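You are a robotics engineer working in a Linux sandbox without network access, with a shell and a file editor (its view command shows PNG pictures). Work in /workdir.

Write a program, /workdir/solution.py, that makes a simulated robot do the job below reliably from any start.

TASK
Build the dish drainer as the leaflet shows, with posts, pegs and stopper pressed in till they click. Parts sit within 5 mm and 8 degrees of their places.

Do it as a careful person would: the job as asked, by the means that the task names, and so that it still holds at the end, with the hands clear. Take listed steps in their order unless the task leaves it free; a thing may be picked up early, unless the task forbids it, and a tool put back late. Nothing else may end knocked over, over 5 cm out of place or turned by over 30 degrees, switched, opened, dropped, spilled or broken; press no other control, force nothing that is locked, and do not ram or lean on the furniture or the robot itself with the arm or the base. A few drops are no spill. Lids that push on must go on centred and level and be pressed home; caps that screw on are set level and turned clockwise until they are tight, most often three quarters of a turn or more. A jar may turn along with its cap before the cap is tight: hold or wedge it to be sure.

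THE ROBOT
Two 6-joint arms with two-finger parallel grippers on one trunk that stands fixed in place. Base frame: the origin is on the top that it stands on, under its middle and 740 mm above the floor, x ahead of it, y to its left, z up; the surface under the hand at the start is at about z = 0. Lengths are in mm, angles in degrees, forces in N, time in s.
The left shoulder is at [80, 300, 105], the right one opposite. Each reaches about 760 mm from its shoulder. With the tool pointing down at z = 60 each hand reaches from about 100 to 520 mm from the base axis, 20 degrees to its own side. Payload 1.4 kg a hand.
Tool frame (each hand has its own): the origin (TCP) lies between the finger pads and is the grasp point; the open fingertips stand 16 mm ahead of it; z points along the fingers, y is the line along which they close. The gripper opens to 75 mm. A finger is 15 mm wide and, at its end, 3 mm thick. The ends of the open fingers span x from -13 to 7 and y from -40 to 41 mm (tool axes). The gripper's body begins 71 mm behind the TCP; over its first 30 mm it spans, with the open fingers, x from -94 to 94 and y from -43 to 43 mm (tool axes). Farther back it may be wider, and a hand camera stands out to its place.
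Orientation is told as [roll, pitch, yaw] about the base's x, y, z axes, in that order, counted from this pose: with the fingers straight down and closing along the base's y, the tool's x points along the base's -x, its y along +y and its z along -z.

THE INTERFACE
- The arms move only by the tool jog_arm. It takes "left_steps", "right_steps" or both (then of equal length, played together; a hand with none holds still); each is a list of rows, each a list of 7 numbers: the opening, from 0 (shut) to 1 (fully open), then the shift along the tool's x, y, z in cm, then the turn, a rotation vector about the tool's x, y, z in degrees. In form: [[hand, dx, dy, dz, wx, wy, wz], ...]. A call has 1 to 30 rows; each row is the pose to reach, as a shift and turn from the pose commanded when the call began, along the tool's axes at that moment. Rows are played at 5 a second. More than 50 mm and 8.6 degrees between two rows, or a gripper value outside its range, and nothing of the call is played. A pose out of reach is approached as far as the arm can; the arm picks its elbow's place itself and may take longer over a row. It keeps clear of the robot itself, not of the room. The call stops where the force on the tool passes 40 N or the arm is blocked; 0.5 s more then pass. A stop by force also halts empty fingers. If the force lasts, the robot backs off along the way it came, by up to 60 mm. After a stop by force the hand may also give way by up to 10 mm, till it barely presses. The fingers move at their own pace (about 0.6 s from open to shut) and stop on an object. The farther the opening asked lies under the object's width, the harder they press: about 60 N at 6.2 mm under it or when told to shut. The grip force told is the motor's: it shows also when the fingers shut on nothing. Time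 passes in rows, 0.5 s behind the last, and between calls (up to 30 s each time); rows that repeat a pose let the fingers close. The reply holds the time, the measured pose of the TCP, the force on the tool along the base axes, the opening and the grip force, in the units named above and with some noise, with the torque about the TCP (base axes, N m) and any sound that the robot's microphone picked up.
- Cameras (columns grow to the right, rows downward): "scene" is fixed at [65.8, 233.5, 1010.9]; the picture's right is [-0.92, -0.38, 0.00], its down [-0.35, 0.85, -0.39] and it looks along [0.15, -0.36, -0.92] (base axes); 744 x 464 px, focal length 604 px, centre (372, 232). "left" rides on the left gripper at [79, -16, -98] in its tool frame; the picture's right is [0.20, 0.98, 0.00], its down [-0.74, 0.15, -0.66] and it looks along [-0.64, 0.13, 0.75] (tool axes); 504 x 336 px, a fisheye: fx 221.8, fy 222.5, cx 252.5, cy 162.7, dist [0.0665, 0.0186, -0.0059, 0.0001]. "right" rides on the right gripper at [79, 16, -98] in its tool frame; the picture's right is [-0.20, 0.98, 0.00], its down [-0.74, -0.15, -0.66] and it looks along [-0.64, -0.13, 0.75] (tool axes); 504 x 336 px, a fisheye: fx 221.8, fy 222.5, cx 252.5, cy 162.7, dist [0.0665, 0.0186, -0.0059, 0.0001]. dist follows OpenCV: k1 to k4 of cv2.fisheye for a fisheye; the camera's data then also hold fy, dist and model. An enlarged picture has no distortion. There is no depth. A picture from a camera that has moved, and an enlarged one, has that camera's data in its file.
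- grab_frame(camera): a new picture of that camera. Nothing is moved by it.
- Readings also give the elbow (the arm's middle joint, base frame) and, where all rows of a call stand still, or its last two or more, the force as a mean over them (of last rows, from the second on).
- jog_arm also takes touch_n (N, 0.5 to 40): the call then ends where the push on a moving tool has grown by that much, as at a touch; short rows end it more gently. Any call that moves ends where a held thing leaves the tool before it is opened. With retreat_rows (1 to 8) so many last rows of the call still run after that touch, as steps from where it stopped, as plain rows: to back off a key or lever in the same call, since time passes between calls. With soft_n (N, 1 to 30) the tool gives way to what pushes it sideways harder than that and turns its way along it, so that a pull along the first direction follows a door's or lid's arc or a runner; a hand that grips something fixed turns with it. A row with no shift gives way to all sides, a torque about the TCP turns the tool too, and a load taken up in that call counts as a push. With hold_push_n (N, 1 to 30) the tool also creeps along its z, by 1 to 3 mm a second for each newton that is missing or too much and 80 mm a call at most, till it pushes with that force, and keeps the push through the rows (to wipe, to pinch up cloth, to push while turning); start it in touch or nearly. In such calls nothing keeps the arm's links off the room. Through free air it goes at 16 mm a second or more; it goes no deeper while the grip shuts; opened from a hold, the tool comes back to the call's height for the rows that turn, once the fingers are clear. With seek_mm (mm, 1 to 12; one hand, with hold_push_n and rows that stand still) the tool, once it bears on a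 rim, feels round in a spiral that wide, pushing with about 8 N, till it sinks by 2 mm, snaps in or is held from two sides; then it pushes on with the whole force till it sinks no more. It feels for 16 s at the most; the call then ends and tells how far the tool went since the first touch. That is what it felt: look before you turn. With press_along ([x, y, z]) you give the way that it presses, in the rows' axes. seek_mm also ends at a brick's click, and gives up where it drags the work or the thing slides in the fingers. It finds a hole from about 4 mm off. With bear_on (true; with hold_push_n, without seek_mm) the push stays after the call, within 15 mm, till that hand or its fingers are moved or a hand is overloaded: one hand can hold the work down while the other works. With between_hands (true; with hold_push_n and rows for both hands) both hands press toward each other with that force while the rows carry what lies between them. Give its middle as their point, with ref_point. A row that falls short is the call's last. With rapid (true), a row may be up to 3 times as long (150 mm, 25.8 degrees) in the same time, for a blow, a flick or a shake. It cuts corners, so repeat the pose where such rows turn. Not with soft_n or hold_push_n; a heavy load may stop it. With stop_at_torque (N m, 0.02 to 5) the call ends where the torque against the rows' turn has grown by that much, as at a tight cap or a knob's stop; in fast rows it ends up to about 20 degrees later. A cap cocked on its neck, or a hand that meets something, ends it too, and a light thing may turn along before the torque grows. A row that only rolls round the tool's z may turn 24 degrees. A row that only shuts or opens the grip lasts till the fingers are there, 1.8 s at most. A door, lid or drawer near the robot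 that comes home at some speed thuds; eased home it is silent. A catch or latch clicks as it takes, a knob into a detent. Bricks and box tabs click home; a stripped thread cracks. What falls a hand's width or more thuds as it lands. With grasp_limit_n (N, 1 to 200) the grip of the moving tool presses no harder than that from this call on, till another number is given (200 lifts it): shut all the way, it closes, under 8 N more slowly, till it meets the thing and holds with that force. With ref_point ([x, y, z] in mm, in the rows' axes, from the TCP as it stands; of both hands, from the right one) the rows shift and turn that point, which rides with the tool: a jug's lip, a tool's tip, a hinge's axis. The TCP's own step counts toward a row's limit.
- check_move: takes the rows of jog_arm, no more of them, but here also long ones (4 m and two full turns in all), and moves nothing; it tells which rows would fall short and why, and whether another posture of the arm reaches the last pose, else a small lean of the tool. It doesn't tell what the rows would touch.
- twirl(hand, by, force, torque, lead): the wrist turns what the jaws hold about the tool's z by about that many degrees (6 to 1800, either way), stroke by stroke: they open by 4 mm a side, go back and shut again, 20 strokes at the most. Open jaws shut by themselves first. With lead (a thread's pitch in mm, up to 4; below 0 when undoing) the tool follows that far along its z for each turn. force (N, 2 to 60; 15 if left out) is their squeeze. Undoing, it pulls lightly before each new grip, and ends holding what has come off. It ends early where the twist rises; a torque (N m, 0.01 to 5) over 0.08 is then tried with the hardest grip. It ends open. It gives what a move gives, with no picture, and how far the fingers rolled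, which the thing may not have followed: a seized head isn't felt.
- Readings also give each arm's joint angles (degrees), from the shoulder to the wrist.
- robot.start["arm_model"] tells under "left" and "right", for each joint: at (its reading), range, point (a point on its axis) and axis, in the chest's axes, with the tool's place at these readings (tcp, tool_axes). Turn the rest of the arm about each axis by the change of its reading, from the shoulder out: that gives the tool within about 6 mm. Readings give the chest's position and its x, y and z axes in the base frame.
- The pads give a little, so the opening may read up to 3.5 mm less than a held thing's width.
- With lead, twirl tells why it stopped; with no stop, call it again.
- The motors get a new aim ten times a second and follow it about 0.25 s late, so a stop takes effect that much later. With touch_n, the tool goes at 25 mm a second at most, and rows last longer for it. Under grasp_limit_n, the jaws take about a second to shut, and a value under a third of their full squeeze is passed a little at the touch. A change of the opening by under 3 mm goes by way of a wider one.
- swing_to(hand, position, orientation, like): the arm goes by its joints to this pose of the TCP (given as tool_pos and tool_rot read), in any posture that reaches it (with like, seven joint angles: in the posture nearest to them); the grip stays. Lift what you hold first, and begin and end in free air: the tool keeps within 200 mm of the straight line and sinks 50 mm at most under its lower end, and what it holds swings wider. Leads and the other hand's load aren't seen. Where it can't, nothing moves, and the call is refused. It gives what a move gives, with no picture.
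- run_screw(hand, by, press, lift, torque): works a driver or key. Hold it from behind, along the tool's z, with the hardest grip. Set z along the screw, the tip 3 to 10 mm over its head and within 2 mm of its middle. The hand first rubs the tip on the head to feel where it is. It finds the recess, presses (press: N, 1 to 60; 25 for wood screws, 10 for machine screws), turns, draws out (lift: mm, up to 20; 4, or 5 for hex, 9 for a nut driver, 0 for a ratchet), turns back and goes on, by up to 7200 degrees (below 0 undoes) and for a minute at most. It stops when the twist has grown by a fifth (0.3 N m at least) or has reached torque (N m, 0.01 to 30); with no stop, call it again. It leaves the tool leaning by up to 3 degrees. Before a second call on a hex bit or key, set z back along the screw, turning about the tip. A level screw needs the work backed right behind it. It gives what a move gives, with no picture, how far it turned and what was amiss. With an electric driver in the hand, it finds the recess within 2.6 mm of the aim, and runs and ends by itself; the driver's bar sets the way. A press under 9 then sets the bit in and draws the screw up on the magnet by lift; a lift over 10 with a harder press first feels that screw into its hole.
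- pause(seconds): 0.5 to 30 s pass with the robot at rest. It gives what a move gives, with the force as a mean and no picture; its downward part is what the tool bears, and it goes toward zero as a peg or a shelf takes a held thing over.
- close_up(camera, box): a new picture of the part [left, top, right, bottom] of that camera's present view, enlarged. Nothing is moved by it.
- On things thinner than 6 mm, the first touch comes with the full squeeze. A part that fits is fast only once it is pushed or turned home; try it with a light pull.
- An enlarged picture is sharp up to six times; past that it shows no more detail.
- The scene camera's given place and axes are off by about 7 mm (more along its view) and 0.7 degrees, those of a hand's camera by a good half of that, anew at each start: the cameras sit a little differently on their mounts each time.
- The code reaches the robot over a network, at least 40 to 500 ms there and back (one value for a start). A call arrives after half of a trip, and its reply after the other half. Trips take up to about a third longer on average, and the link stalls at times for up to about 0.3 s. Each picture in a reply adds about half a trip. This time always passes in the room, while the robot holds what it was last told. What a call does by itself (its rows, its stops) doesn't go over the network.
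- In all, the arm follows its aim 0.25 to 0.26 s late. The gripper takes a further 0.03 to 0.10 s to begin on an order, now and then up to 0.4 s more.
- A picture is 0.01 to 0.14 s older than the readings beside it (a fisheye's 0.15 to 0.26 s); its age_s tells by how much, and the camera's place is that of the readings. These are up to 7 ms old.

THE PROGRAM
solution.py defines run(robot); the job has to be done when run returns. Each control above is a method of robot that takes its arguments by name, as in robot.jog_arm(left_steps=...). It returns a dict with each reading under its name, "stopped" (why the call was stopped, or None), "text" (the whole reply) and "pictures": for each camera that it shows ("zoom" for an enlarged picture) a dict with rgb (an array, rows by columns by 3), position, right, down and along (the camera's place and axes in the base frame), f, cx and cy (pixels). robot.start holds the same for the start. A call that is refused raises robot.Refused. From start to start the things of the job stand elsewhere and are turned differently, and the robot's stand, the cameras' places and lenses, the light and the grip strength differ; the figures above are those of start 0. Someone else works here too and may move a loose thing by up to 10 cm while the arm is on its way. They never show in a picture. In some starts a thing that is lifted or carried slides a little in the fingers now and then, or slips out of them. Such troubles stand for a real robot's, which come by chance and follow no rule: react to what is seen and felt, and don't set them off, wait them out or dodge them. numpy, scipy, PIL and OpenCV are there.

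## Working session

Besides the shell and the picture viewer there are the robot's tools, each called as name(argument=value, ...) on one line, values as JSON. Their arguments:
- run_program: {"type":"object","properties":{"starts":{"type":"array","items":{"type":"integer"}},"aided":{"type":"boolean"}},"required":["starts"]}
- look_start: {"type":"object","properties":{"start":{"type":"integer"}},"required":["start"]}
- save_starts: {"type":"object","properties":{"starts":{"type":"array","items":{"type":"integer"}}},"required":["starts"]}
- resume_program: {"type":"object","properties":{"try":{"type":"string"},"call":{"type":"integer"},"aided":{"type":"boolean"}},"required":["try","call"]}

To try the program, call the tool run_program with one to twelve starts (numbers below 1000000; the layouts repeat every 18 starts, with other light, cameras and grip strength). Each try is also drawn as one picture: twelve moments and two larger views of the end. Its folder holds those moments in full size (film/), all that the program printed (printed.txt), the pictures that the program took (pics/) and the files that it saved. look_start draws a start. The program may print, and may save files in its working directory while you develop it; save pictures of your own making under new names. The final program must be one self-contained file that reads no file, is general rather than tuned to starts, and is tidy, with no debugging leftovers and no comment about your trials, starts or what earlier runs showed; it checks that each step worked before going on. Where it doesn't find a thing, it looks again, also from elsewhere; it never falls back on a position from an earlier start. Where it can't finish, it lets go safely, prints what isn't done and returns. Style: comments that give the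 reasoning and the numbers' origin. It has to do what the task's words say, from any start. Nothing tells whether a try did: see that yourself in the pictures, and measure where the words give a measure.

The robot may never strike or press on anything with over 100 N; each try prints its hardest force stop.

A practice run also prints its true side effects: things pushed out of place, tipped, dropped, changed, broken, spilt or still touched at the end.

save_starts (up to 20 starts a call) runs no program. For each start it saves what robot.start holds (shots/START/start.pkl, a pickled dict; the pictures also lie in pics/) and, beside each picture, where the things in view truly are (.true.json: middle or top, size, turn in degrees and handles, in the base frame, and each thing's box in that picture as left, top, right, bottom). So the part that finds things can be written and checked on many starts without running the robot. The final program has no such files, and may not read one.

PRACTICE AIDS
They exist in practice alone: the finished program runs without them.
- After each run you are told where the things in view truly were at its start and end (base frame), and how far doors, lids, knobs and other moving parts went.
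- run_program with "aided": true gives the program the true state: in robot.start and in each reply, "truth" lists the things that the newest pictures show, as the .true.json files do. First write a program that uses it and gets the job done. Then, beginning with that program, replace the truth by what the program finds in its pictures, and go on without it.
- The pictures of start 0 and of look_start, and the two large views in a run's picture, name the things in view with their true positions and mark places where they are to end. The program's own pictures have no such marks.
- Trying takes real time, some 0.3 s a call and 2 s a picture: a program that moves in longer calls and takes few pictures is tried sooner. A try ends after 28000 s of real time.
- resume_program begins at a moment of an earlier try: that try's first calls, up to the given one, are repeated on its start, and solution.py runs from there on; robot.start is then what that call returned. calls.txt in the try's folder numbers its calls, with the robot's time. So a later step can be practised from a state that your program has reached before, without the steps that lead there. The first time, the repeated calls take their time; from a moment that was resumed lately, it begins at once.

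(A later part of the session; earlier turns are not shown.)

run_program(starts=[124,131,116,118,137,139,141,142,144,146,147,148], aided=false)

```text
start 124: the program ran to its end; ended at 1057 s after 431 calls; force stops 0; side effects: none; picture: runs/040_start124/film.png
truly, at the start (base frame, mm): drip tray middle [412.0, -256.0, 11.0], turned -87.0 degrees; plate hoop middle [307.0, -591.0, 47.0], turned -9.0 degrees; plate hoop middle [342.0, -597.0, 47.0], turned -9.0 degrees; plate hoop middle [378.0, -603.0, 47.0], turned -9.0 degrees; plate hoop middle [413.0, -609.0, 47.0], turned -9.0 degrees; plate hoop middle [449.0, -615.0, 47.0], turned -9.0 degrees; plate hoop middle [484.0, -621.0, 47.0], turned -9.0 degrees; cutlery cup middle [89.0, -445.0, 40.0], turned 64.0 degrees; cutlery cup middle [202.0, -629.0, 40.0], turned 146.0 degrees; long rail middle [199.0, -303.0, 7.0], turned -92.0 degrees; short rail middle [132.0, -161.0, 7.0], turned -96.0 degrees; long rail middle [261.0, -317.0, 7.0], turned -84.0 degrees; short rail middle [396.0, -66.0, 7.0], turned 0.0 degrees; corner post middle [146.0, -22.0, 50.0], turned 91.0 degrees; corner post middle [190.0, -22.0, 50.0], turned 91.0 degrees; corner post middle [234.0, -21.0, 50.0], turned 91.0 degrees
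truly, at the end (base frame, mm): drip tray middle [412.0, -256.0, 11.0], turned -87.0 degrees; plate hoop middle [407.0, -138.0, 47.0], turned 93.0 degrees; plate hoop middle [407.0, -165.0, 47.0], turned 93.0 degrees; plate hoop middle [409.0, -192.0, 47.0], turned 93.0 degrees; plate hoop middle [410.0, -219.0, 47.0], turned 93.0 degrees; plate hoop middle [412.0, -246.0, 47.0], turned 93.0 degrees; plate hoop middle [413.0, -273.0, 47.0], turned 92.0 degrees; cutlery cup middle [450.0, -357.0, 45.0], turned 93.0 degrees; cutlery cup middle [383.0, -361.0, 45.0], turned -87.0 degrees; long rail middle [329.0, -260.0, 68.0], turned -88.0 degrees; short rail middle [418.0, -399.0, 82.0], turned -177.0 degrees; long rail middle [495.0, -252.0, 68.0], turned -87.0 degrees; short rail middle [405.0, -113.0, 82.0], turned 2.0 degrees; corner post middle [501.0, -395.0, 50.0], turned -12.0 degrees; corner post middle [335.0, -402.0, 50.0], turned -51.0 degrees; corner post middle [488.0, -109.0, 50.0], turned 94.0 degrees
The dish drainer is built.

start 131: the program ran to its end; ended at 925 s after 429 calls; force stops 0; side effects: none; picture: runs/040_start131/film.png
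truly, at the start (base frame, mm): drip tray middle [363.0, -258.0, 11.0], turned -87.0 degrees; plate hoop middle [223.0, -551.0, 47.0], turned 4.0 degrees; plate hoop middle [259.0, -548.0, 47.0], turned 4.0 degrees; plate hoop middle [295.0, -545.0, 47.0], turned 4.0 degrees; plate hoop middle [331.0, -542.0, 47.0], turned 4.0 degrees; plate hoop middle [367.0, -540.0, 47.0], turned 4.0 degrees; plate hoop middle [403.0, -537.0, 47.0], turned 4.0 degrees; cutlery cup middle [109.0, -419.0, 40.0], turned 40.0 degrees; cutlery cup middle [109.0, -523.0, 40.0], turned -21.0 degrees; long rail middle [151.0, -157.0, 7.0], turned 85.0 degrees; short rail middle [336.0, -54.0, 7.0], turned 2.0 degrees; long rail middle [210.0, -245.0, 7.0], turned -86.0 degrees; short rail middle [346.0, -16.0, 7.0], turned 0.0 degrees; corner post middle [298.0, 33.0, 50.0], turned 89.0 degrees; corner post middle [342.0, 33.0, 50.0], turned 89.0 degrees; corner post middle [386.0, 32.0, 50.0], turned 89.0 degrees
truly, at the end (base frame, mm): drip tray middle [364.0, -258.0, 11.0], turned -87.0 degrees; plate hoop middle [364.0, -275.0, 47.0], turned 93.0 degrees; plate hoop middle [364.0, -248.0, 47.0], turned 93.0 degrees; plate hoop middle [361.0, -221.0, 47.0], turned 93.0 degrees; plate hoop middle [361.0, -195.0, 47.0], turned 93.0 degrees; plate hoop middle [359.0, -168.0, 47.0], turned 93.0 degrees; plate hoop middle [358.0, -141.0, 47.0], turned 93.0 degrees; cutlery cup middle [335.0, -364.0, 45.0], turned -87.0 degrees; cutlery cup middle [404.0, -359.0, 45.0], turned -87.0 degrees; long rail middle [281.0, -263.0, 68.0], turned 93.0 degrees; short rail middle [372.0, -401.0, 82.0], turned 3.0 degrees; long rail middle [446.0, -253.0, 68.0], turned 93.0 degrees; short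 rail middle [355.0, -115.0, 82.0], turned 3.0 degrees; corner post middle [454.0, -397.0, 50.0], turned 64.0 degrees; corner post middle [288.0, -406.0, 50.0], turned 48.0 degrees; corner post middle [439.0, -111.0, 50.0], turned 102.0 degrees
stopper: out of reach
The dish drainer is built.

start 116: the program ran to its end; ended at 922 s after 434 calls; force stops 0; side effects: none; picture: runs/040_start116/film.png
truly, at the start (base frame, mm): drip tray middle [412.0, -67.0, 11.0], turned -92.0 degrees; plate hoop middle [248.0, -361.0, 47.0], turned 17.0 degrees; plate hoop middle [282.0, -351.0, 47.0], turned 17.0 degrees; plate hoop middle [317.0, -341.0, 47.0], turned 17.0 degrees; plate hoop middle [351.0, -330.0, 47.0], turned 17.0 degrees; plate hoop middle [386.0, -320.0, 47.0], turned 17.0 degrees; plate hoop middle [420.0, -310.0, 47.0], turned 17.0 degrees; cutlery cup middle [79.0, -136.0, 40.0], turned -133.0 degrees; long rail middle [188.0, -18.0, 7.0], turned -96.0 degrees; short rail middle [422.0, 131.0, 7.0], turned -5.0 degrees; long rail middle [271.0, -37.0, 7.0], turned -91.0 degrees; short rail middle [323.0, 198.0, 7.0], turned -4.0 degrees; corner post middle [374.0, 278.0, 50.0], turned 84.0 degrees; corner post middle [418.0, 273.0, 50.0], turned 84.0 degrees; corner post middle [461.0, 269.0, 50.0], turned 84.0 degrees; corner post middle [505.0, 264.0, 50.0], turned 84.0 degrees
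truly, at the end (base frame, mm): drip tray middle [414.0, -67.0, 11.0], turned -92.0 degrees; plate hoop middle [413.0, -84.0, 47.0], turned 88.0 degrees; plate hoop middle [414.0, -58.0, 47.0], turned 88.0 degrees; plate hoop middle [415.0, -31.0, 47.0], turned 88.0 degrees; plate hoop middle [416.0, -4.0, 47.0], turned 88.0 degrees; plate hoop middle [417.0, 23.0, 47.0], turned 88.0 degrees; plate hoop middle [418.0, 50.0, 47.0], turned 88.0 degrees; cutlery cup middle [375.0, -170.0, 45.0], turned 88.0 degrees; cutlery cup middle [443.0, -172.0, 45.0], turned 88.0 degrees; long rail middle [497.0, -70.0, 68.0], turned -92.0 degrees; short rail middle [408.0, -211.0, 82.0], turned -2.0 degrees; long rail middle [331.0, -64.0, 68.0], turned -92.0 degrees; short rail middle [418.0, 75.0, 82.0], turned -2.0 degrees; corner post middle [492.0, -213.0, 50.0], turned 20.0 degrees; corner post middle [326.0, -207.0, 50.0], turned -33.0 degrees; corner post middle [502.0, 73.0, 50.0], turned 66.0 degrees
stopper: out of reach
The dish drainer is built.

start 118: the program ran to its end; ended at 1080 s after 491 calls; force stops 0; side effects: none; picture: runs/040_start118/film.png
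truly, at the start (base frame, mm): drip tray middle [399.0, -71.0, 11.0], turned -89.0 degrees; plate hoop middle [380.0, -347.0, 47.0], turned 0.0 degrees; plate hoop middle [416.0, -347.0, 47.0], turned 0.0 degrees; plate hoop middle [452.0, -347.0, 47.0], turned 0.0 degrees; plate hoop middle [488.0, -347.0, 47.0], turned 0.0 degrees; plate hoop middle [524.0, -346.0, 47.0], turned 0.0 degrees; plate hoop middle [560.0, -346.0, 47.0], turned 0.0 degrees; cutlery cup middle [152.0, -77.0, 40.0], turned 1.0 degrees; cutlery cup middle [291.0, -383.0, 40.0], turned 25.0 degrees; long rail middle [223.0, -55.0, 7.0], turned -90.0 degrees; short rail middle [354.0, 285.0, 7.0], turned 3.0 degrees; long rail middle [267.0, -60.0, 7.0], turned -90.0 degrees; short rail middle [406.0, 141.0, 7.0], turned -174.0 degrees; corner post middle [363.0, 202.0, 50.0], turned 92.0 degrees; corner post middle [407.0, 203.0, 50.0], turned 92.0 degrees; corner post middle [451.0, 204.0, 50.0], turned 92.0 degrees
truly, at the end (base frame, mm): drip tray middle [401.0, -71.0, 11.0], turned -89.0 degrees; plate hoop middle [401.0, -89.0, 47.0], turned 91.0 degrees; plate hoop middle [401.0, -61.0, 47.0], turned 92.0 degrees; plate hoop middle [400.0, -34.0, 47.0], turned 91.0 degrees; plate hoop middle [399.0, -7.0, 47.0], turned 91.0 degrees; plate hoop middle [398.0, 19.0, 47.0], turned 91.0 degrees; plate hoop middle [398.0, 46.0, 47.0], turned 91.0 degrees; cutlery cup middle [436.0, -175.0, 45.0], turned -89.0 degrees; cutlery cup middle [369.0, -177.0, 45.0], turned 91.0 degrees; long rail middle [483.0, -69.0, 68.0], turned -89.0 degrees; short rail middle [398.0, 72.0, 82.0], turned 1.0 degrees; long rail middle [318.0, -73.0, 68.0], turned -89.0 degrees; short rail middle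 [403.0, -214.0, 82.0], turned -179.0 degrees; corner post middle [487.0, -213.0, 50.0], turned 41.0 degrees; corner post middle [321.0, -216.0, 50.0], turned 46.0 degrees; corner post middle [481.0, 73.0, 50.0], turned 75.0 degrees
stopper: not where it was: stopper
The dish drainer is built.

start 137: the program ran to its end; ended at 923 s after 413 calls; force stops 0; side effects: none; picture: runs/040_start137/film.png
truly, at the start (base frame, mm): drip tray middle [423.0, -304.0, 11.0], turned -91.0 degrees; plate hoop middle [314.0, -546.0, 47.0], turned -1.0 degrees; plate hoop middle [350.0, -546.0, 47.0], turned -1.0 degrees; plate hoop middle [386.0, -547.0, 47.0], turned -1.0 degrees; plate hoop middle [422.0, -547.0, 47.0], turned -1.0 degrees; plate hoop middle [458.0, -548.0, 47.0], turned -1.0 degrees; plate hoop middle [494.0, -548.0, 47.0], turned -1.0 degrees; cutlery cup middle [219.0, -621.0, 40.0], turned 11.0 degrees; cutlery cup middle [101.0, -459.0, 40.0], turned 169.0 degrees; long rail middle [212.0, -336.0, 7.0], turned -94.0 degrees; short rail middle [406.0, -105.0, 7.0], turned -3.0 degrees; long rail middle [264.0, -291.0, 7.0], turned -91.0 degrees; short rail middle [461.0, -57.0, 7.0], turned 0.0 degrees; corner post middle [197.0, 21.0, 50.0], turned 88.0 degrees; corner post middle [241.0, 20.0, 50.0], turned 88.0 degrees; corner post middle [285.0, 18.0, 50.0], turned 88.0 degrees
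truly, at the end (base frame, mm): drip tray middle [423.0, -303.0, 11.0], turned -91.0 degrees; plate hoop middle [422.0, -320.0, 47.0], turned 89.0 degrees; plate hoop middle [423.0, -293.0, 47.0], turned 89.0 degrees; plate hoop middle [423.0, -267.0, 47.0], turned 89.0 degrees; plate hoop middle [424.0, -240.0, 47.0], turned 89.0 degrees; plate hoop middle [425.0, -213.0, 47.0], turned 89.0 degrees; plate hoop middle [425.0, -186.0, 47.0], turned 89.0 degrees; cutlery cup middle [387.0, -407.0, 45.0], turned 89.0 degrees; cutlery cup middle [453.0, -408.0, 45.0], turned 89.0 degrees; long rail middle [506.0, -306.0, 68.0], turned -91.0 degrees; short rail middle [426.0, -161.0, 82.0], turned -2.0 degrees; long rail middle [340.0, -301.0, 68.0], turned -91.0 degrees; short rail middle [420.0, -446.0, 82.0], turned -1.0 degrees; corner post middle [502.0, -448.0, 50.0], turned 61.0 degrees; corner post middle [337.0, -444.0, 50.0], turned 44.0 degrees; corner post middle [509.0, -162.0, 50.0], turned 13.0 degrees
The dish drainer is built.

start 139: the program ran to its end; ended at 889 s after 378 calls; force stops 0; side effects: none; picture: runs/040_start139/film.png
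truly, at the start (base frame, mm): drip tray middle [385.0, -305.0, 11.0], turned -84.0 degrees; plate hoop middle [316.0, -556.0, 47.0], turned 3.0 degrees; plate hoop middle [351.0, -554.0, 47.0], turned 3.0 degrees; plate hoop middle [387.0, -553.0, 47.0], turned 3.0 degrees; plate hoop middle [423.0, -551.0, 47.0], turned 3.0 degrees; plate hoop middle [459.0, -549.0, 47.0], turned 3.0 degrees; plate hoop middle [495.0, -548.0, 47.0], turned 3.0 degrees; cutlery cup middle [229.0, -651.0, 40.0], turned -49.0 degrees; cutlery cup middle [374.0, -653.0, 40.0], turned 92.0 degrees; long rail middle [215.0, -447.0, 7.0], turned -92.0 degrees; short rail middle [425.0, -104.0, 7.0], turned -4.0 degrees; long rail middle [104.0, -517.0, 7.0], turned 70.0 degrees; short rail middle [350.0, -51.0, 7.0], turned -2.0 degrees; corner post middle [219.0, 15.0, 50.0], turned 86.0 degrees; corner post middle [263.0, 12.0, 50.0], turned 86.0 degrees; corner post middle [306.0, 9.0, 50.0], turned 86.0 degrees
truly, at the end (base frame, mm): drip tray middle [385.0, -305.0, 11.0], turned -84.0 degrees; plate hoop middle [388.0, -321.0, 47.0], turned 96.0 degrees; plate hoop middle [384.0, -295.0, 47.0], turned 96.0 degrees; plate hoop middle [382.0, -268.0, 47.0], turned 97.0 degrees; plate hoop middle [379.0, -241.0, 47.0], turned 96.0 degrees; plate hoop middle [376.0, -215.0, 47.0], turned 96.0 degrees; plate hoop middle [373.0, -187.0, 47.0], turned 96.0 degrees; cutlery cup middle [364.0, -411.0, 45.0], turned 96.0 degrees; cutlery cup middle [430.0, -405.0, 45.0], turned 97.0 degrees; long rail middle [468.0, -296.0, 68.0], turned 96.0 degrees; short rail middle [402.0, -447.0, 82.0], turned 6.0 degrees; long rail middle [303.0, -314.0, 68.0], turned 96.0 degrees; short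 rail middle [369.0, -163.0, 82.0], turned 6.0 degrees; corner post middle [483.0, -438.0, 50.0], turned 60.0 degrees; corner post middle [318.0, -456.0, 50.0], turned 45.0 degrees; corner post middle [452.0, -154.0, 50.0], turned 98.0 degrees
The dish drainer is built.

start 141: the program ran to its end; ended at 1021 s after 423 calls; force stops 0; side effects: none; picture: runs/040_start141/film.png
truly, at the start (base frame, mm): drip tray middle [405.0, -304.0, 11.0], turned -88.0 degrees; plate hoop middle [310.0, -614.0, 47.0], turned 8.0 degrees; plate hoop middle [346.0, -609.0, 47.0], turned 8.0 degrees; plate hoop middle [382.0, -604.0, 47.0], turned 8.0 degrees; plate hoop middle [417.0, -599.0, 47.0], turned 8.0 degrees; plate hoop middle [453.0, -594.0, 47.0], turned 8.0 degrees; plate hoop middle [489.0, -589.0, 47.0], turned 8.0 degrees; cutlery cup middle [242.0, -557.0, 40.0], turned -3.0 degrees; cutlery cup middle [104.0, -528.0, 40.0], turned 157.0 degrees; long rail middle [171.0, -322.0, 7.0], turned -87.0 degrees; short rail middle [402.0, -105.0, 7.0], turned -2.0 degrees; long rail middle [247.0, -306.0, 7.0], turned -91.0 degrees; short rail middle [162.0, -94.0, 7.0], turned 165.0 degrees; corner post middle [287.0, -11.0, 50.0], turned 90.0 degrees; corner post middle [331.0, -11.0, 50.0], turned 90.0 degrees; corner post middle [375.0, -11.0, 50.0], turned 90.0 degrees
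truly, at the end (base frame, mm): drip tray middle [406.0, -304.0, 11.0], turned -88.0 degrees; plate hoop middle [406.0, -322.0, 47.0], turned 92.0 degrees; plate hoop middle [405.0, -295.0, 47.0], turned 92.0 degrees; plate hoop middle [405.0, -267.0, 47.0], turned 92.0 degrees; plate hoop middle [404.0, -240.0, 47.0], turned 92.0 degrees; plate hoop middle [403.0, -213.0, 47.0], turned 92.0 degrees; plate hoop middle [402.0, -187.0, 47.0], turned 92.0 degrees; cutlery cup middle [374.0, -409.0, 45.0], turned 92.0 degrees; cutlery cup middle [442.0, -406.0, 45.0], turned -88.0 degrees; long rail middle [323.0, -306.0, 68.0], turned 92.0 degrees; short rail middle [410.0, -447.0, 82.0], turned 2.0 degrees; long rail middle [489.0, -301.0, 68.0], turned 92.0 degrees; short rail middle [400.0, -161.0, 82.0], turned -178.0 degrees; corner post middle [493.0, -445.0, 50.0], turned 55.0 degrees; corner post middle [327.0, -450.0, 50.0], turned 62.0 degrees; corner post middle [484.0, -159.0, 50.0], turned 92.0 degrees
cup: not where it was: cup
The dish drainer is built.

start 142: the program ran to its end; ended at 1027 s after 457 calls; force stops 0; side effects: none; picture: runs/040_start142/film.png
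truly, at the start (base frame, mm): drip tray middle [412.0, -256.0, 11.0], turned -87.0 degrees; plate hoop middle [307.0, -591.0, 47.0], turned -9.0 degrees; plate hoop middle [342.0, -597.0, 47.0], turned -9.0 degrees; plate hoop middle [378.0, -603.0, 47.0], turned -9.0 degrees; plate hoop middle [413.0, -609.0, 47.0], turned -9.0 degrees; plate hoop middle [449.0, -615.0, 47.0], turned -9.0 degrees; plate hoop middle [484.0, -621.0, 47.0], turned -9.0 degrees; cutlery cup middle [89.0, -445.0, 40.0], turned 64.0 degrees; cutlery cup middle [202.0, -629.0, 40.0], turned 146.0 degrees; long rail middle [199.0, -303.0, 7.0], turned -92.0 degrees; short rail middle [132.0, -161.0, 7.0], turned -96.0 degrees; long rail middle [261.0, -317.0, 7.0], turned -84.0 degrees; short rail middle [396.0, -66.0, 7.0], turned 0.0 degrees; corner post middle [146.0, -22.0, 50.0], turned 91.0 degrees; corner post middle [190.0, -22.0, 50.0], turned 91.0 degrees; corner post middle [234.0, -21.0, 50.0], turned 91.0 degrees
truly, at the end (base frame, mm): drip tray middle [412.0, -256.0, 11.0], turned -87.0 degrees; plate hoop middle [407.0, -138.0, 47.0], turned 93.0 degrees; plate hoop middle [408.0, -165.0, 47.0], turned 92.0 degrees; plate hoop middle [409.0, -192.0, 47.0], turned 93.0 degrees; plate hoop middle [411.0, -219.0, 47.0], turned 93.0 degrees; plate hoop middle [412.0, -246.0, 47.0], turned 92.0 degrees; plate hoop middle [413.0, -273.0, 47.0], turned 92.0 degrees; cutlery cup middle [451.0, -358.0, 45.0], turned 93.0 degrees; cutlery cup middle [383.0, -361.0, 45.0], turned -87.0 degrees; long rail middle [495.0, -252.0, 68.0], turned -88.0 degrees; short rail middle [418.0, -399.0, 82.0], turned -178.0 degrees; long rail middle [329.0, -259.0, 68.0], turned 92.0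 degrees; short rail middle [405.0, -113.0, 82.0], turned 2.0 degrees; corner post middle [501.0, -395.0, 50.0], turned -11.0 degrees; corner post middle [335.0, -403.0, 50.0], turned 70.0 degrees; corner post middle [488.0, -110.0, 50.0], turned 93.0 degrees
stopper: out of reach
The dish drainer is built.

start 144: the program ran to its end; ended at 902 s after 406 calls; force stops 0; side effects: none; picture: runs/040_start144/film.png
truly, at the start (base frame, mm): drip tray middle [406.0, -110.0, 11.0], turned -93.0 degrees; plate hoop middle [303.0, -387.0, 47.0], turned 8.0 degrees; plate hoop middle [339.0, -382.0, 47.0], turned 8.0 degrees; plate hoop middle [375.0, -377.0, 47.0], turned 8.0 degrees; plate hoop middle [410.0, -372.0, 47.0], turned 8.0 degrees; plate hoop middle [446.0, -367.0, 47.0], turned 8.0 degrees; plate hoop middle [482.0, -362.0, 47.0], turned 8.0 degrees; cutlery cup middle [122.0, -25.0, 40.0], turned -28.0 degrees; cutlery cup middle [116.0, -112.0, 40.0], turned -62.0 degrees; long rail middle [231.0, -123.0, 7.0], turned -90.0 degrees; short rail middle [414.0, 89.0, 7.0], turned -6.0 degrees; long rail middle [267.0, -110.0, 7.0], turned -90.0 degrees; short rail middle [396.0, 134.0, 7.0], turned 0.0 degrees; corner post middle [230.0, 187.0, 50.0], turned 94.0 degrees; corner post middle [274.0, 190.0, 50.0], turned 94.0 degrees; corner post middle [318.0, 193.0, 50.0], turned 94.0 degrees
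truly, at the end (base frame, mm): drip tray middle [409.0, -109.0, 11.0], turned -92.0 degrees; plate hoop middle [409.0, -126.0, 47.0], turned 88.0 degrees; plate hoop middle [410.0, -99.0, 47.0], turned 88.0 degrees; plate hoop middle [411.0, -72.0, 47.0], turned 88.0 degrees; plate hoop middle [411.0, -45.0, 47.0], turned 88.0 degrees; plate hoop middle [412.0, -21.0, 47.0], turned 88.0 degrees; plate hoop middle [414.0, 8.0, 47.0], turned 88.0 degrees; cutlery cup middle [438.0, -214.0, 45.0], turned -92.0 degrees; cutlery cup middle [370.0, -212.0, 45.0], turned -92.0 degrees; long rail middle [491.0, -113.0, 68.0], turned -92.0 degrees; short rail middle [402.0, -252.0, 82.0], turned -2.0 degrees; long rail middle [326.0, -106.0, 68.0], turned -92.0 degrees; short rail middle [414.0, 34.0, 82.0], turned -2.0 degrees; corner post middle [486.0, -255.0, 50.0], turned 20.0 degrees; corner post middle [320.0, -248.0, 50.0], turned 25.0 degrees; corner post middle [497.0, 31.0, 50.0], turned 72.0 degrees
The dish drainer is built.

start 146: the program ran to its end; ended at 893 s after 402 calls; force stops 0; side effects: none; picture: runs/040_start146/film.png
truly, at the start (base frame, mm): drip tray middle [411.0, -210.0, 11.0], turned -90.0 degrees; plate hoop middle [346.0, -503.0, 47.0], turned 3.0 degrees; plate hoop middle [382.0, -501.0, 47.0], turned 3.0 degrees; plate hoop middle [418.0, -500.0, 47.0], turned 3.0 degrees; plate hoop middle [454.0, -498.0, 47.0], turned 3.0 degrees; plate hoop middle [490.0, -496.0, 47.0], turned 3.0 degrees; plate hoop middle [526.0, -495.0, 47.0], turned 3.0 degrees; cutlery cup middle [248.0, -504.0, 40.0], turned -86.0 degrees; cutlery cup middle [142.0, -475.0, 40.0], turned -129.0 degrees; long rail middle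 [189.0, -218.0, 7.0], turned -95.0 degrees; short rail middle [308.0, -9.0, 7.0], turned -175.0 degrees; long rail middle [256.0, -258.0, 7.0], turned -84.0 degrees; short rail middle [408.0, 54.0, 7.0], turned -8.0 degrees; corner post middle [296.0, 122.0, 50.0], turned 87.0 degrees; corner post middle [340.0, 120.0, 50.0], turned 87.0 degrees; corner post middle [384.0, 118.0, 50.0], turned 87.0 degrees
truly, at the end (base frame, mm): drip tray middle [412.0, -209.0, 11.0], turned -90.0 degrees; plate hoop middle [413.0, -226.0, 47.0], turned 90.0 degrees; plate hoop middle [412.0, -199.0, 47.0], turned 90.0 degrees; plate hoop middle [412.0, -172.0, 47.0], turned 90.0 degrees; plate hoop middle [413.0, -146.0, 47.0], turned 90.0 degrees; plate hoop middle [413.0, -118.0, 47.0], turned 90.0 degrees; plate hoop middle [413.0, -92.0, 47.0], turned 90.0 degrees; cutlery cup middle [378.0, -313.0, 45.0], turned -90.0 degrees; cutlery cup middle [447.0, -313.0, 45.0], turned -90.0 degrees; long rail middle [329.0, -210.0, 68.0], turned -90.0 degrees; short rail middle [413.0, -352.0, 82.0], turned -180.0 degrees; long rail middle [495.0, -210.0, 68.0], turned 90.0 degrees; short rail middle [413.0, -66.0, 82.0], turned 0.0 degrees; corner post middle [495.0, -352.0, 50.0], turned 8.0 degrees; corner post middle [329.0, -352.0, 50.0], turned -1.0 degrees; corner post middle [495.0, -66.0, 50.0], turned 15.0 degrees
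The dish drainer is built.

start 147: the program ran to its end; ended at 939 s after 448 calls; force stops 0; side effects: none; picture: runs/040_start147/film.png
truly, at the start (base frame, mm): drip tray middle [354.0, -351.0, 11.0], turned -86.0 degrees; plate hoop middle [259.0, -601.0, 47.0], turned 3.0 degrees; plate hoop middle [295.0, -599.0, 47.0], turned 3.0 degrees; plate hoop middle [331.0, -597.0, 47.0], turned 3.0 degrees; plate hoop middle [366.0, -595.0, 47.0], turned 3.0 degrees; plate hoop middle [402.0, -594.0, 47.0], turned 3.0 degrees; plate hoop middle [438.0, -592.0, 47.0], turned 3.0 degrees; cutlery cup middle [96.0, -581.0, 40.0], turned 134.0 degrees; cutlery cup middle [315.0, -706.0, 40.0], turned 88.0 degrees; long rail middle [181.0, -360.0, 7.0], turned -89.0 degrees; short rail middle [-14.0, -210.0, 7.0], turned -90.0 degrees; long rail middle [217.0, -360.0, 7.0], turned -90.0 degrees; short rail middle [349.0, -130.0, 7.0], turned -1.0 degrees; corner post middle [231.0, -61.0, 50.0], turned 94.0 degrees; corner post middle [275.0, -58.0, 50.0], turned 94.0 degrees; corner post middle [319.0, -55.0, 50.0], turned 94.0 degrees
truly, at the end (base frame, mm): drip tray middle [355.0, -351.0, 11.0], turned -86.0 degrees; plate hoop middle [356.0, -368.0, 47.0], turned 94.0 degrees; plate hoop middle [354.0, -341.0, 47.0], turned 94.0 degrees; plate hoop middle [352.0, -314.0, 47.0], turned 95.0 degrees; plate hoop middle [350.0, -288.0, 47.0], turned 94.0 degrees; plate hoop middle [349.0, -261.0, 47.0], turned 94.0 degrees; plate hoop middle [346.0, -233.0, 47.0], turned 95.0 degrees; cutlery cup middle [396.0, -451.0, 45.0], turned 94.0 degrees; cutlery cup middle [329.0, -457.0, 45.0], turned 95.0 degrees; long rail middle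 [439.0, -346.0, 68.0], turned 94.0 degrees; short rail middle [344.0, -208.0, 82.0], turned -176.0 degrees; long rail middle [272.0, -357.0, 68.0], turned -86.0 degrees; short rail middle [366.0, -494.0, 82.0], turned 4.0 degrees; corner post middle [448.0, -488.0, 50.0], turned 53.0 degrees; corner post middle [283.0, -500.0, 50.0], turned 49.0 degrees; corner post middle [427.0, -202.0, 50.0], turned 87.0 degrees
The dish drainer is built.

start 148: the program ran to its end; ended at 6091 s after 2057 calls; force stops 0; side effects: none; picture: runs/040_start148/film.png
truly, at the start (base frame, mm): drip tray middle [363.0, -371.0, 11.0], turned -92.0 degrees; plate hoop middle [258.0, -665.0, 47.0], turned 19.0 degrees; plate hoop middle [292.0, -654.0, 47.0], turned 19.0 degrees; plate hoop middle [326.0, -642.0, 47.0], turned 19.0 degrees; plate hoop middle [361.0, -631.0, 47.0], turned 19.0 degrees; plate hoop middle [395.0, -619.0, 47.0], turned 19.0 degrees; plate hoop middle [429.0, -608.0, 47.0], turned 19.0 degrees; cutlery cup middle [30.0, -464.0, 40.0], turned 57.0 degrees; cutlery cup middle [88.0, -595.0, 40.0], turned 120.0 degrees; long rail middle [153.0, -241.0, 7.0], turned 97.0 degrees; short rail middle [350.0, -175.0, 7.0], turned -2.0 degrees; long rail middle [213.0, -341.0, 7.0], turned -93.0 degrees; short rail middle [427.0, -119.0, 7.0], turned 1.0 degrees; corner post middle [284.0, -28.0, 50.0], turned 90.0 degrees; corner post middle [328.0, -27.0, 50.0], turned 90.0 degrees; corner post middle [372.0, -27.0, 50.0], turned 90.0 degrees
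truly, at the end (base frame, mm): drip tray middle [363.0, -371.0, 11.0], turned -92.0 degrees; plate hoop middle [258.0, -665.0, 47.0], turned 19.0 degrees; plate hoop middle [292.0, -654.0, 47.0], turned 19.0 degrees; plate hoop middle [326.0, -642.0, 47.0], turned 19.0 degrees; plate hoop middle [361.0, -631.0, 47.0], turned 19.0 degrees; plate hoop middle [395.0, -619.0, 47.0], turned 19.0 degrees; plate hoop middle [429.0, -608.0, 47.0], turned 19.0 degrees; cutlery cup middle [358.0, -311.0, 37.0], turned 177.0 degrees; cutlery cup middle [387.0, -158.0, 30.0], turned -96.0 degrees; long rail middle [153.0, -241.0, 7.0], turned 97.0 degrees; short rail middle [346.0, -201.0, 7.0], turned -2.0 degrees; long rail middle [213.0, -341.0, 7.0], turned -93.0 degrees; short rail middle [427.0, -119.0, 7.0], turned 1.0 degrees; corner post middle [297.0, -64.0, 8.0], turned 106.0 degrees; corner post middle [316.0, -94.0, 8.0], turned 116.0 degrees; corner post middle [374.0, -26.0, 50.0], turned 90.0 degrees
he tray has been moved
cup: the tray has been moved
cup: the tray has been moved
cup: not where it was: tray, cup
cup: not found: cup, cup
cup: no way to take the cup
cup: no way to take the cup
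peg: no way to take the peg
peg: no way to take the peg
cup: no way to take the cup
cup: no way to take the cup
peg: no way to take the peg
peg: no way to take the peg
cup: no way to take the cup
cup: no way to take the cup
stopper: not found: cup
stopper: not where it was: stopper
stopper: not where it was: stopper
stopper: the tray has been moved
stopper: the tray has been moved
stopper: no way to take the stopper
stopper: no way to take the stopper
hoop: the rack has been moved
hoop: the rack has been moved
hoop: the rack has been moved
hoop: the rack has been moved
hoop: the rack has been moved
hoop: the rack has been moved
hoop: the rack has been moved
hoop: the rack has been moved
hoop: the rack has been moved
hoop: the rack has been moved
hoop: the rack has been moved
hoop: the rack has been moved
hoop: the rack has been moved
hoop: the rack has been moved
hoop: the rack has been moved
hoop: the rack has been moved
hoop: the rack has been moved
hoop: the rack has been moved
hoop: the rack has been moved
hoop: the rack has been moved
hoop: the rack has been moved
hoop: the rack has been moved
hoop: the rack has been moved
hoop: the rack has been moved
stopper: the fingers missed the stopper
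stopper: the fingers missed the stopper
stopper: not where it was: short rail
stopper: not found: short rail
stopper: the fingers missed the stopper
stopper: the fingers missed the stopper
post: the holder has been moved
post: the tray has been moved
post: the tray has been moved
post: the fingers missed the post
post: the fingers missed the post
post: no way to hand over the post
post: no way to hand over the post
post: no way to hand over the post
post: the fingers missed the post
solution.py", line 2074, in follow
    stopped = self.play(poses + poses[-1:] * rest)
  File "solution.py", line 2026, in play
    reply = self.call('jog_arm', **{self.name + '_steps': np.array(rows).tolist()}, **options)
  File "solution.py", line 2011, in call
    self.reply = getattr(self.robot, control)(**args)
                 ~~~~~~~~~~~~~~~~~~~~~~~~~~~~^^^^^^^^
  File "solution.py", line 2881, in g
    if time.time() - N['t0'] > LIMIT: raise RuntimeError('harness time limit')
                                      ^^^^^^^^^^^^^^^^^^^^^^^^^^^^^^^^^^^^^^^^
RuntimeError: harness time limit
```

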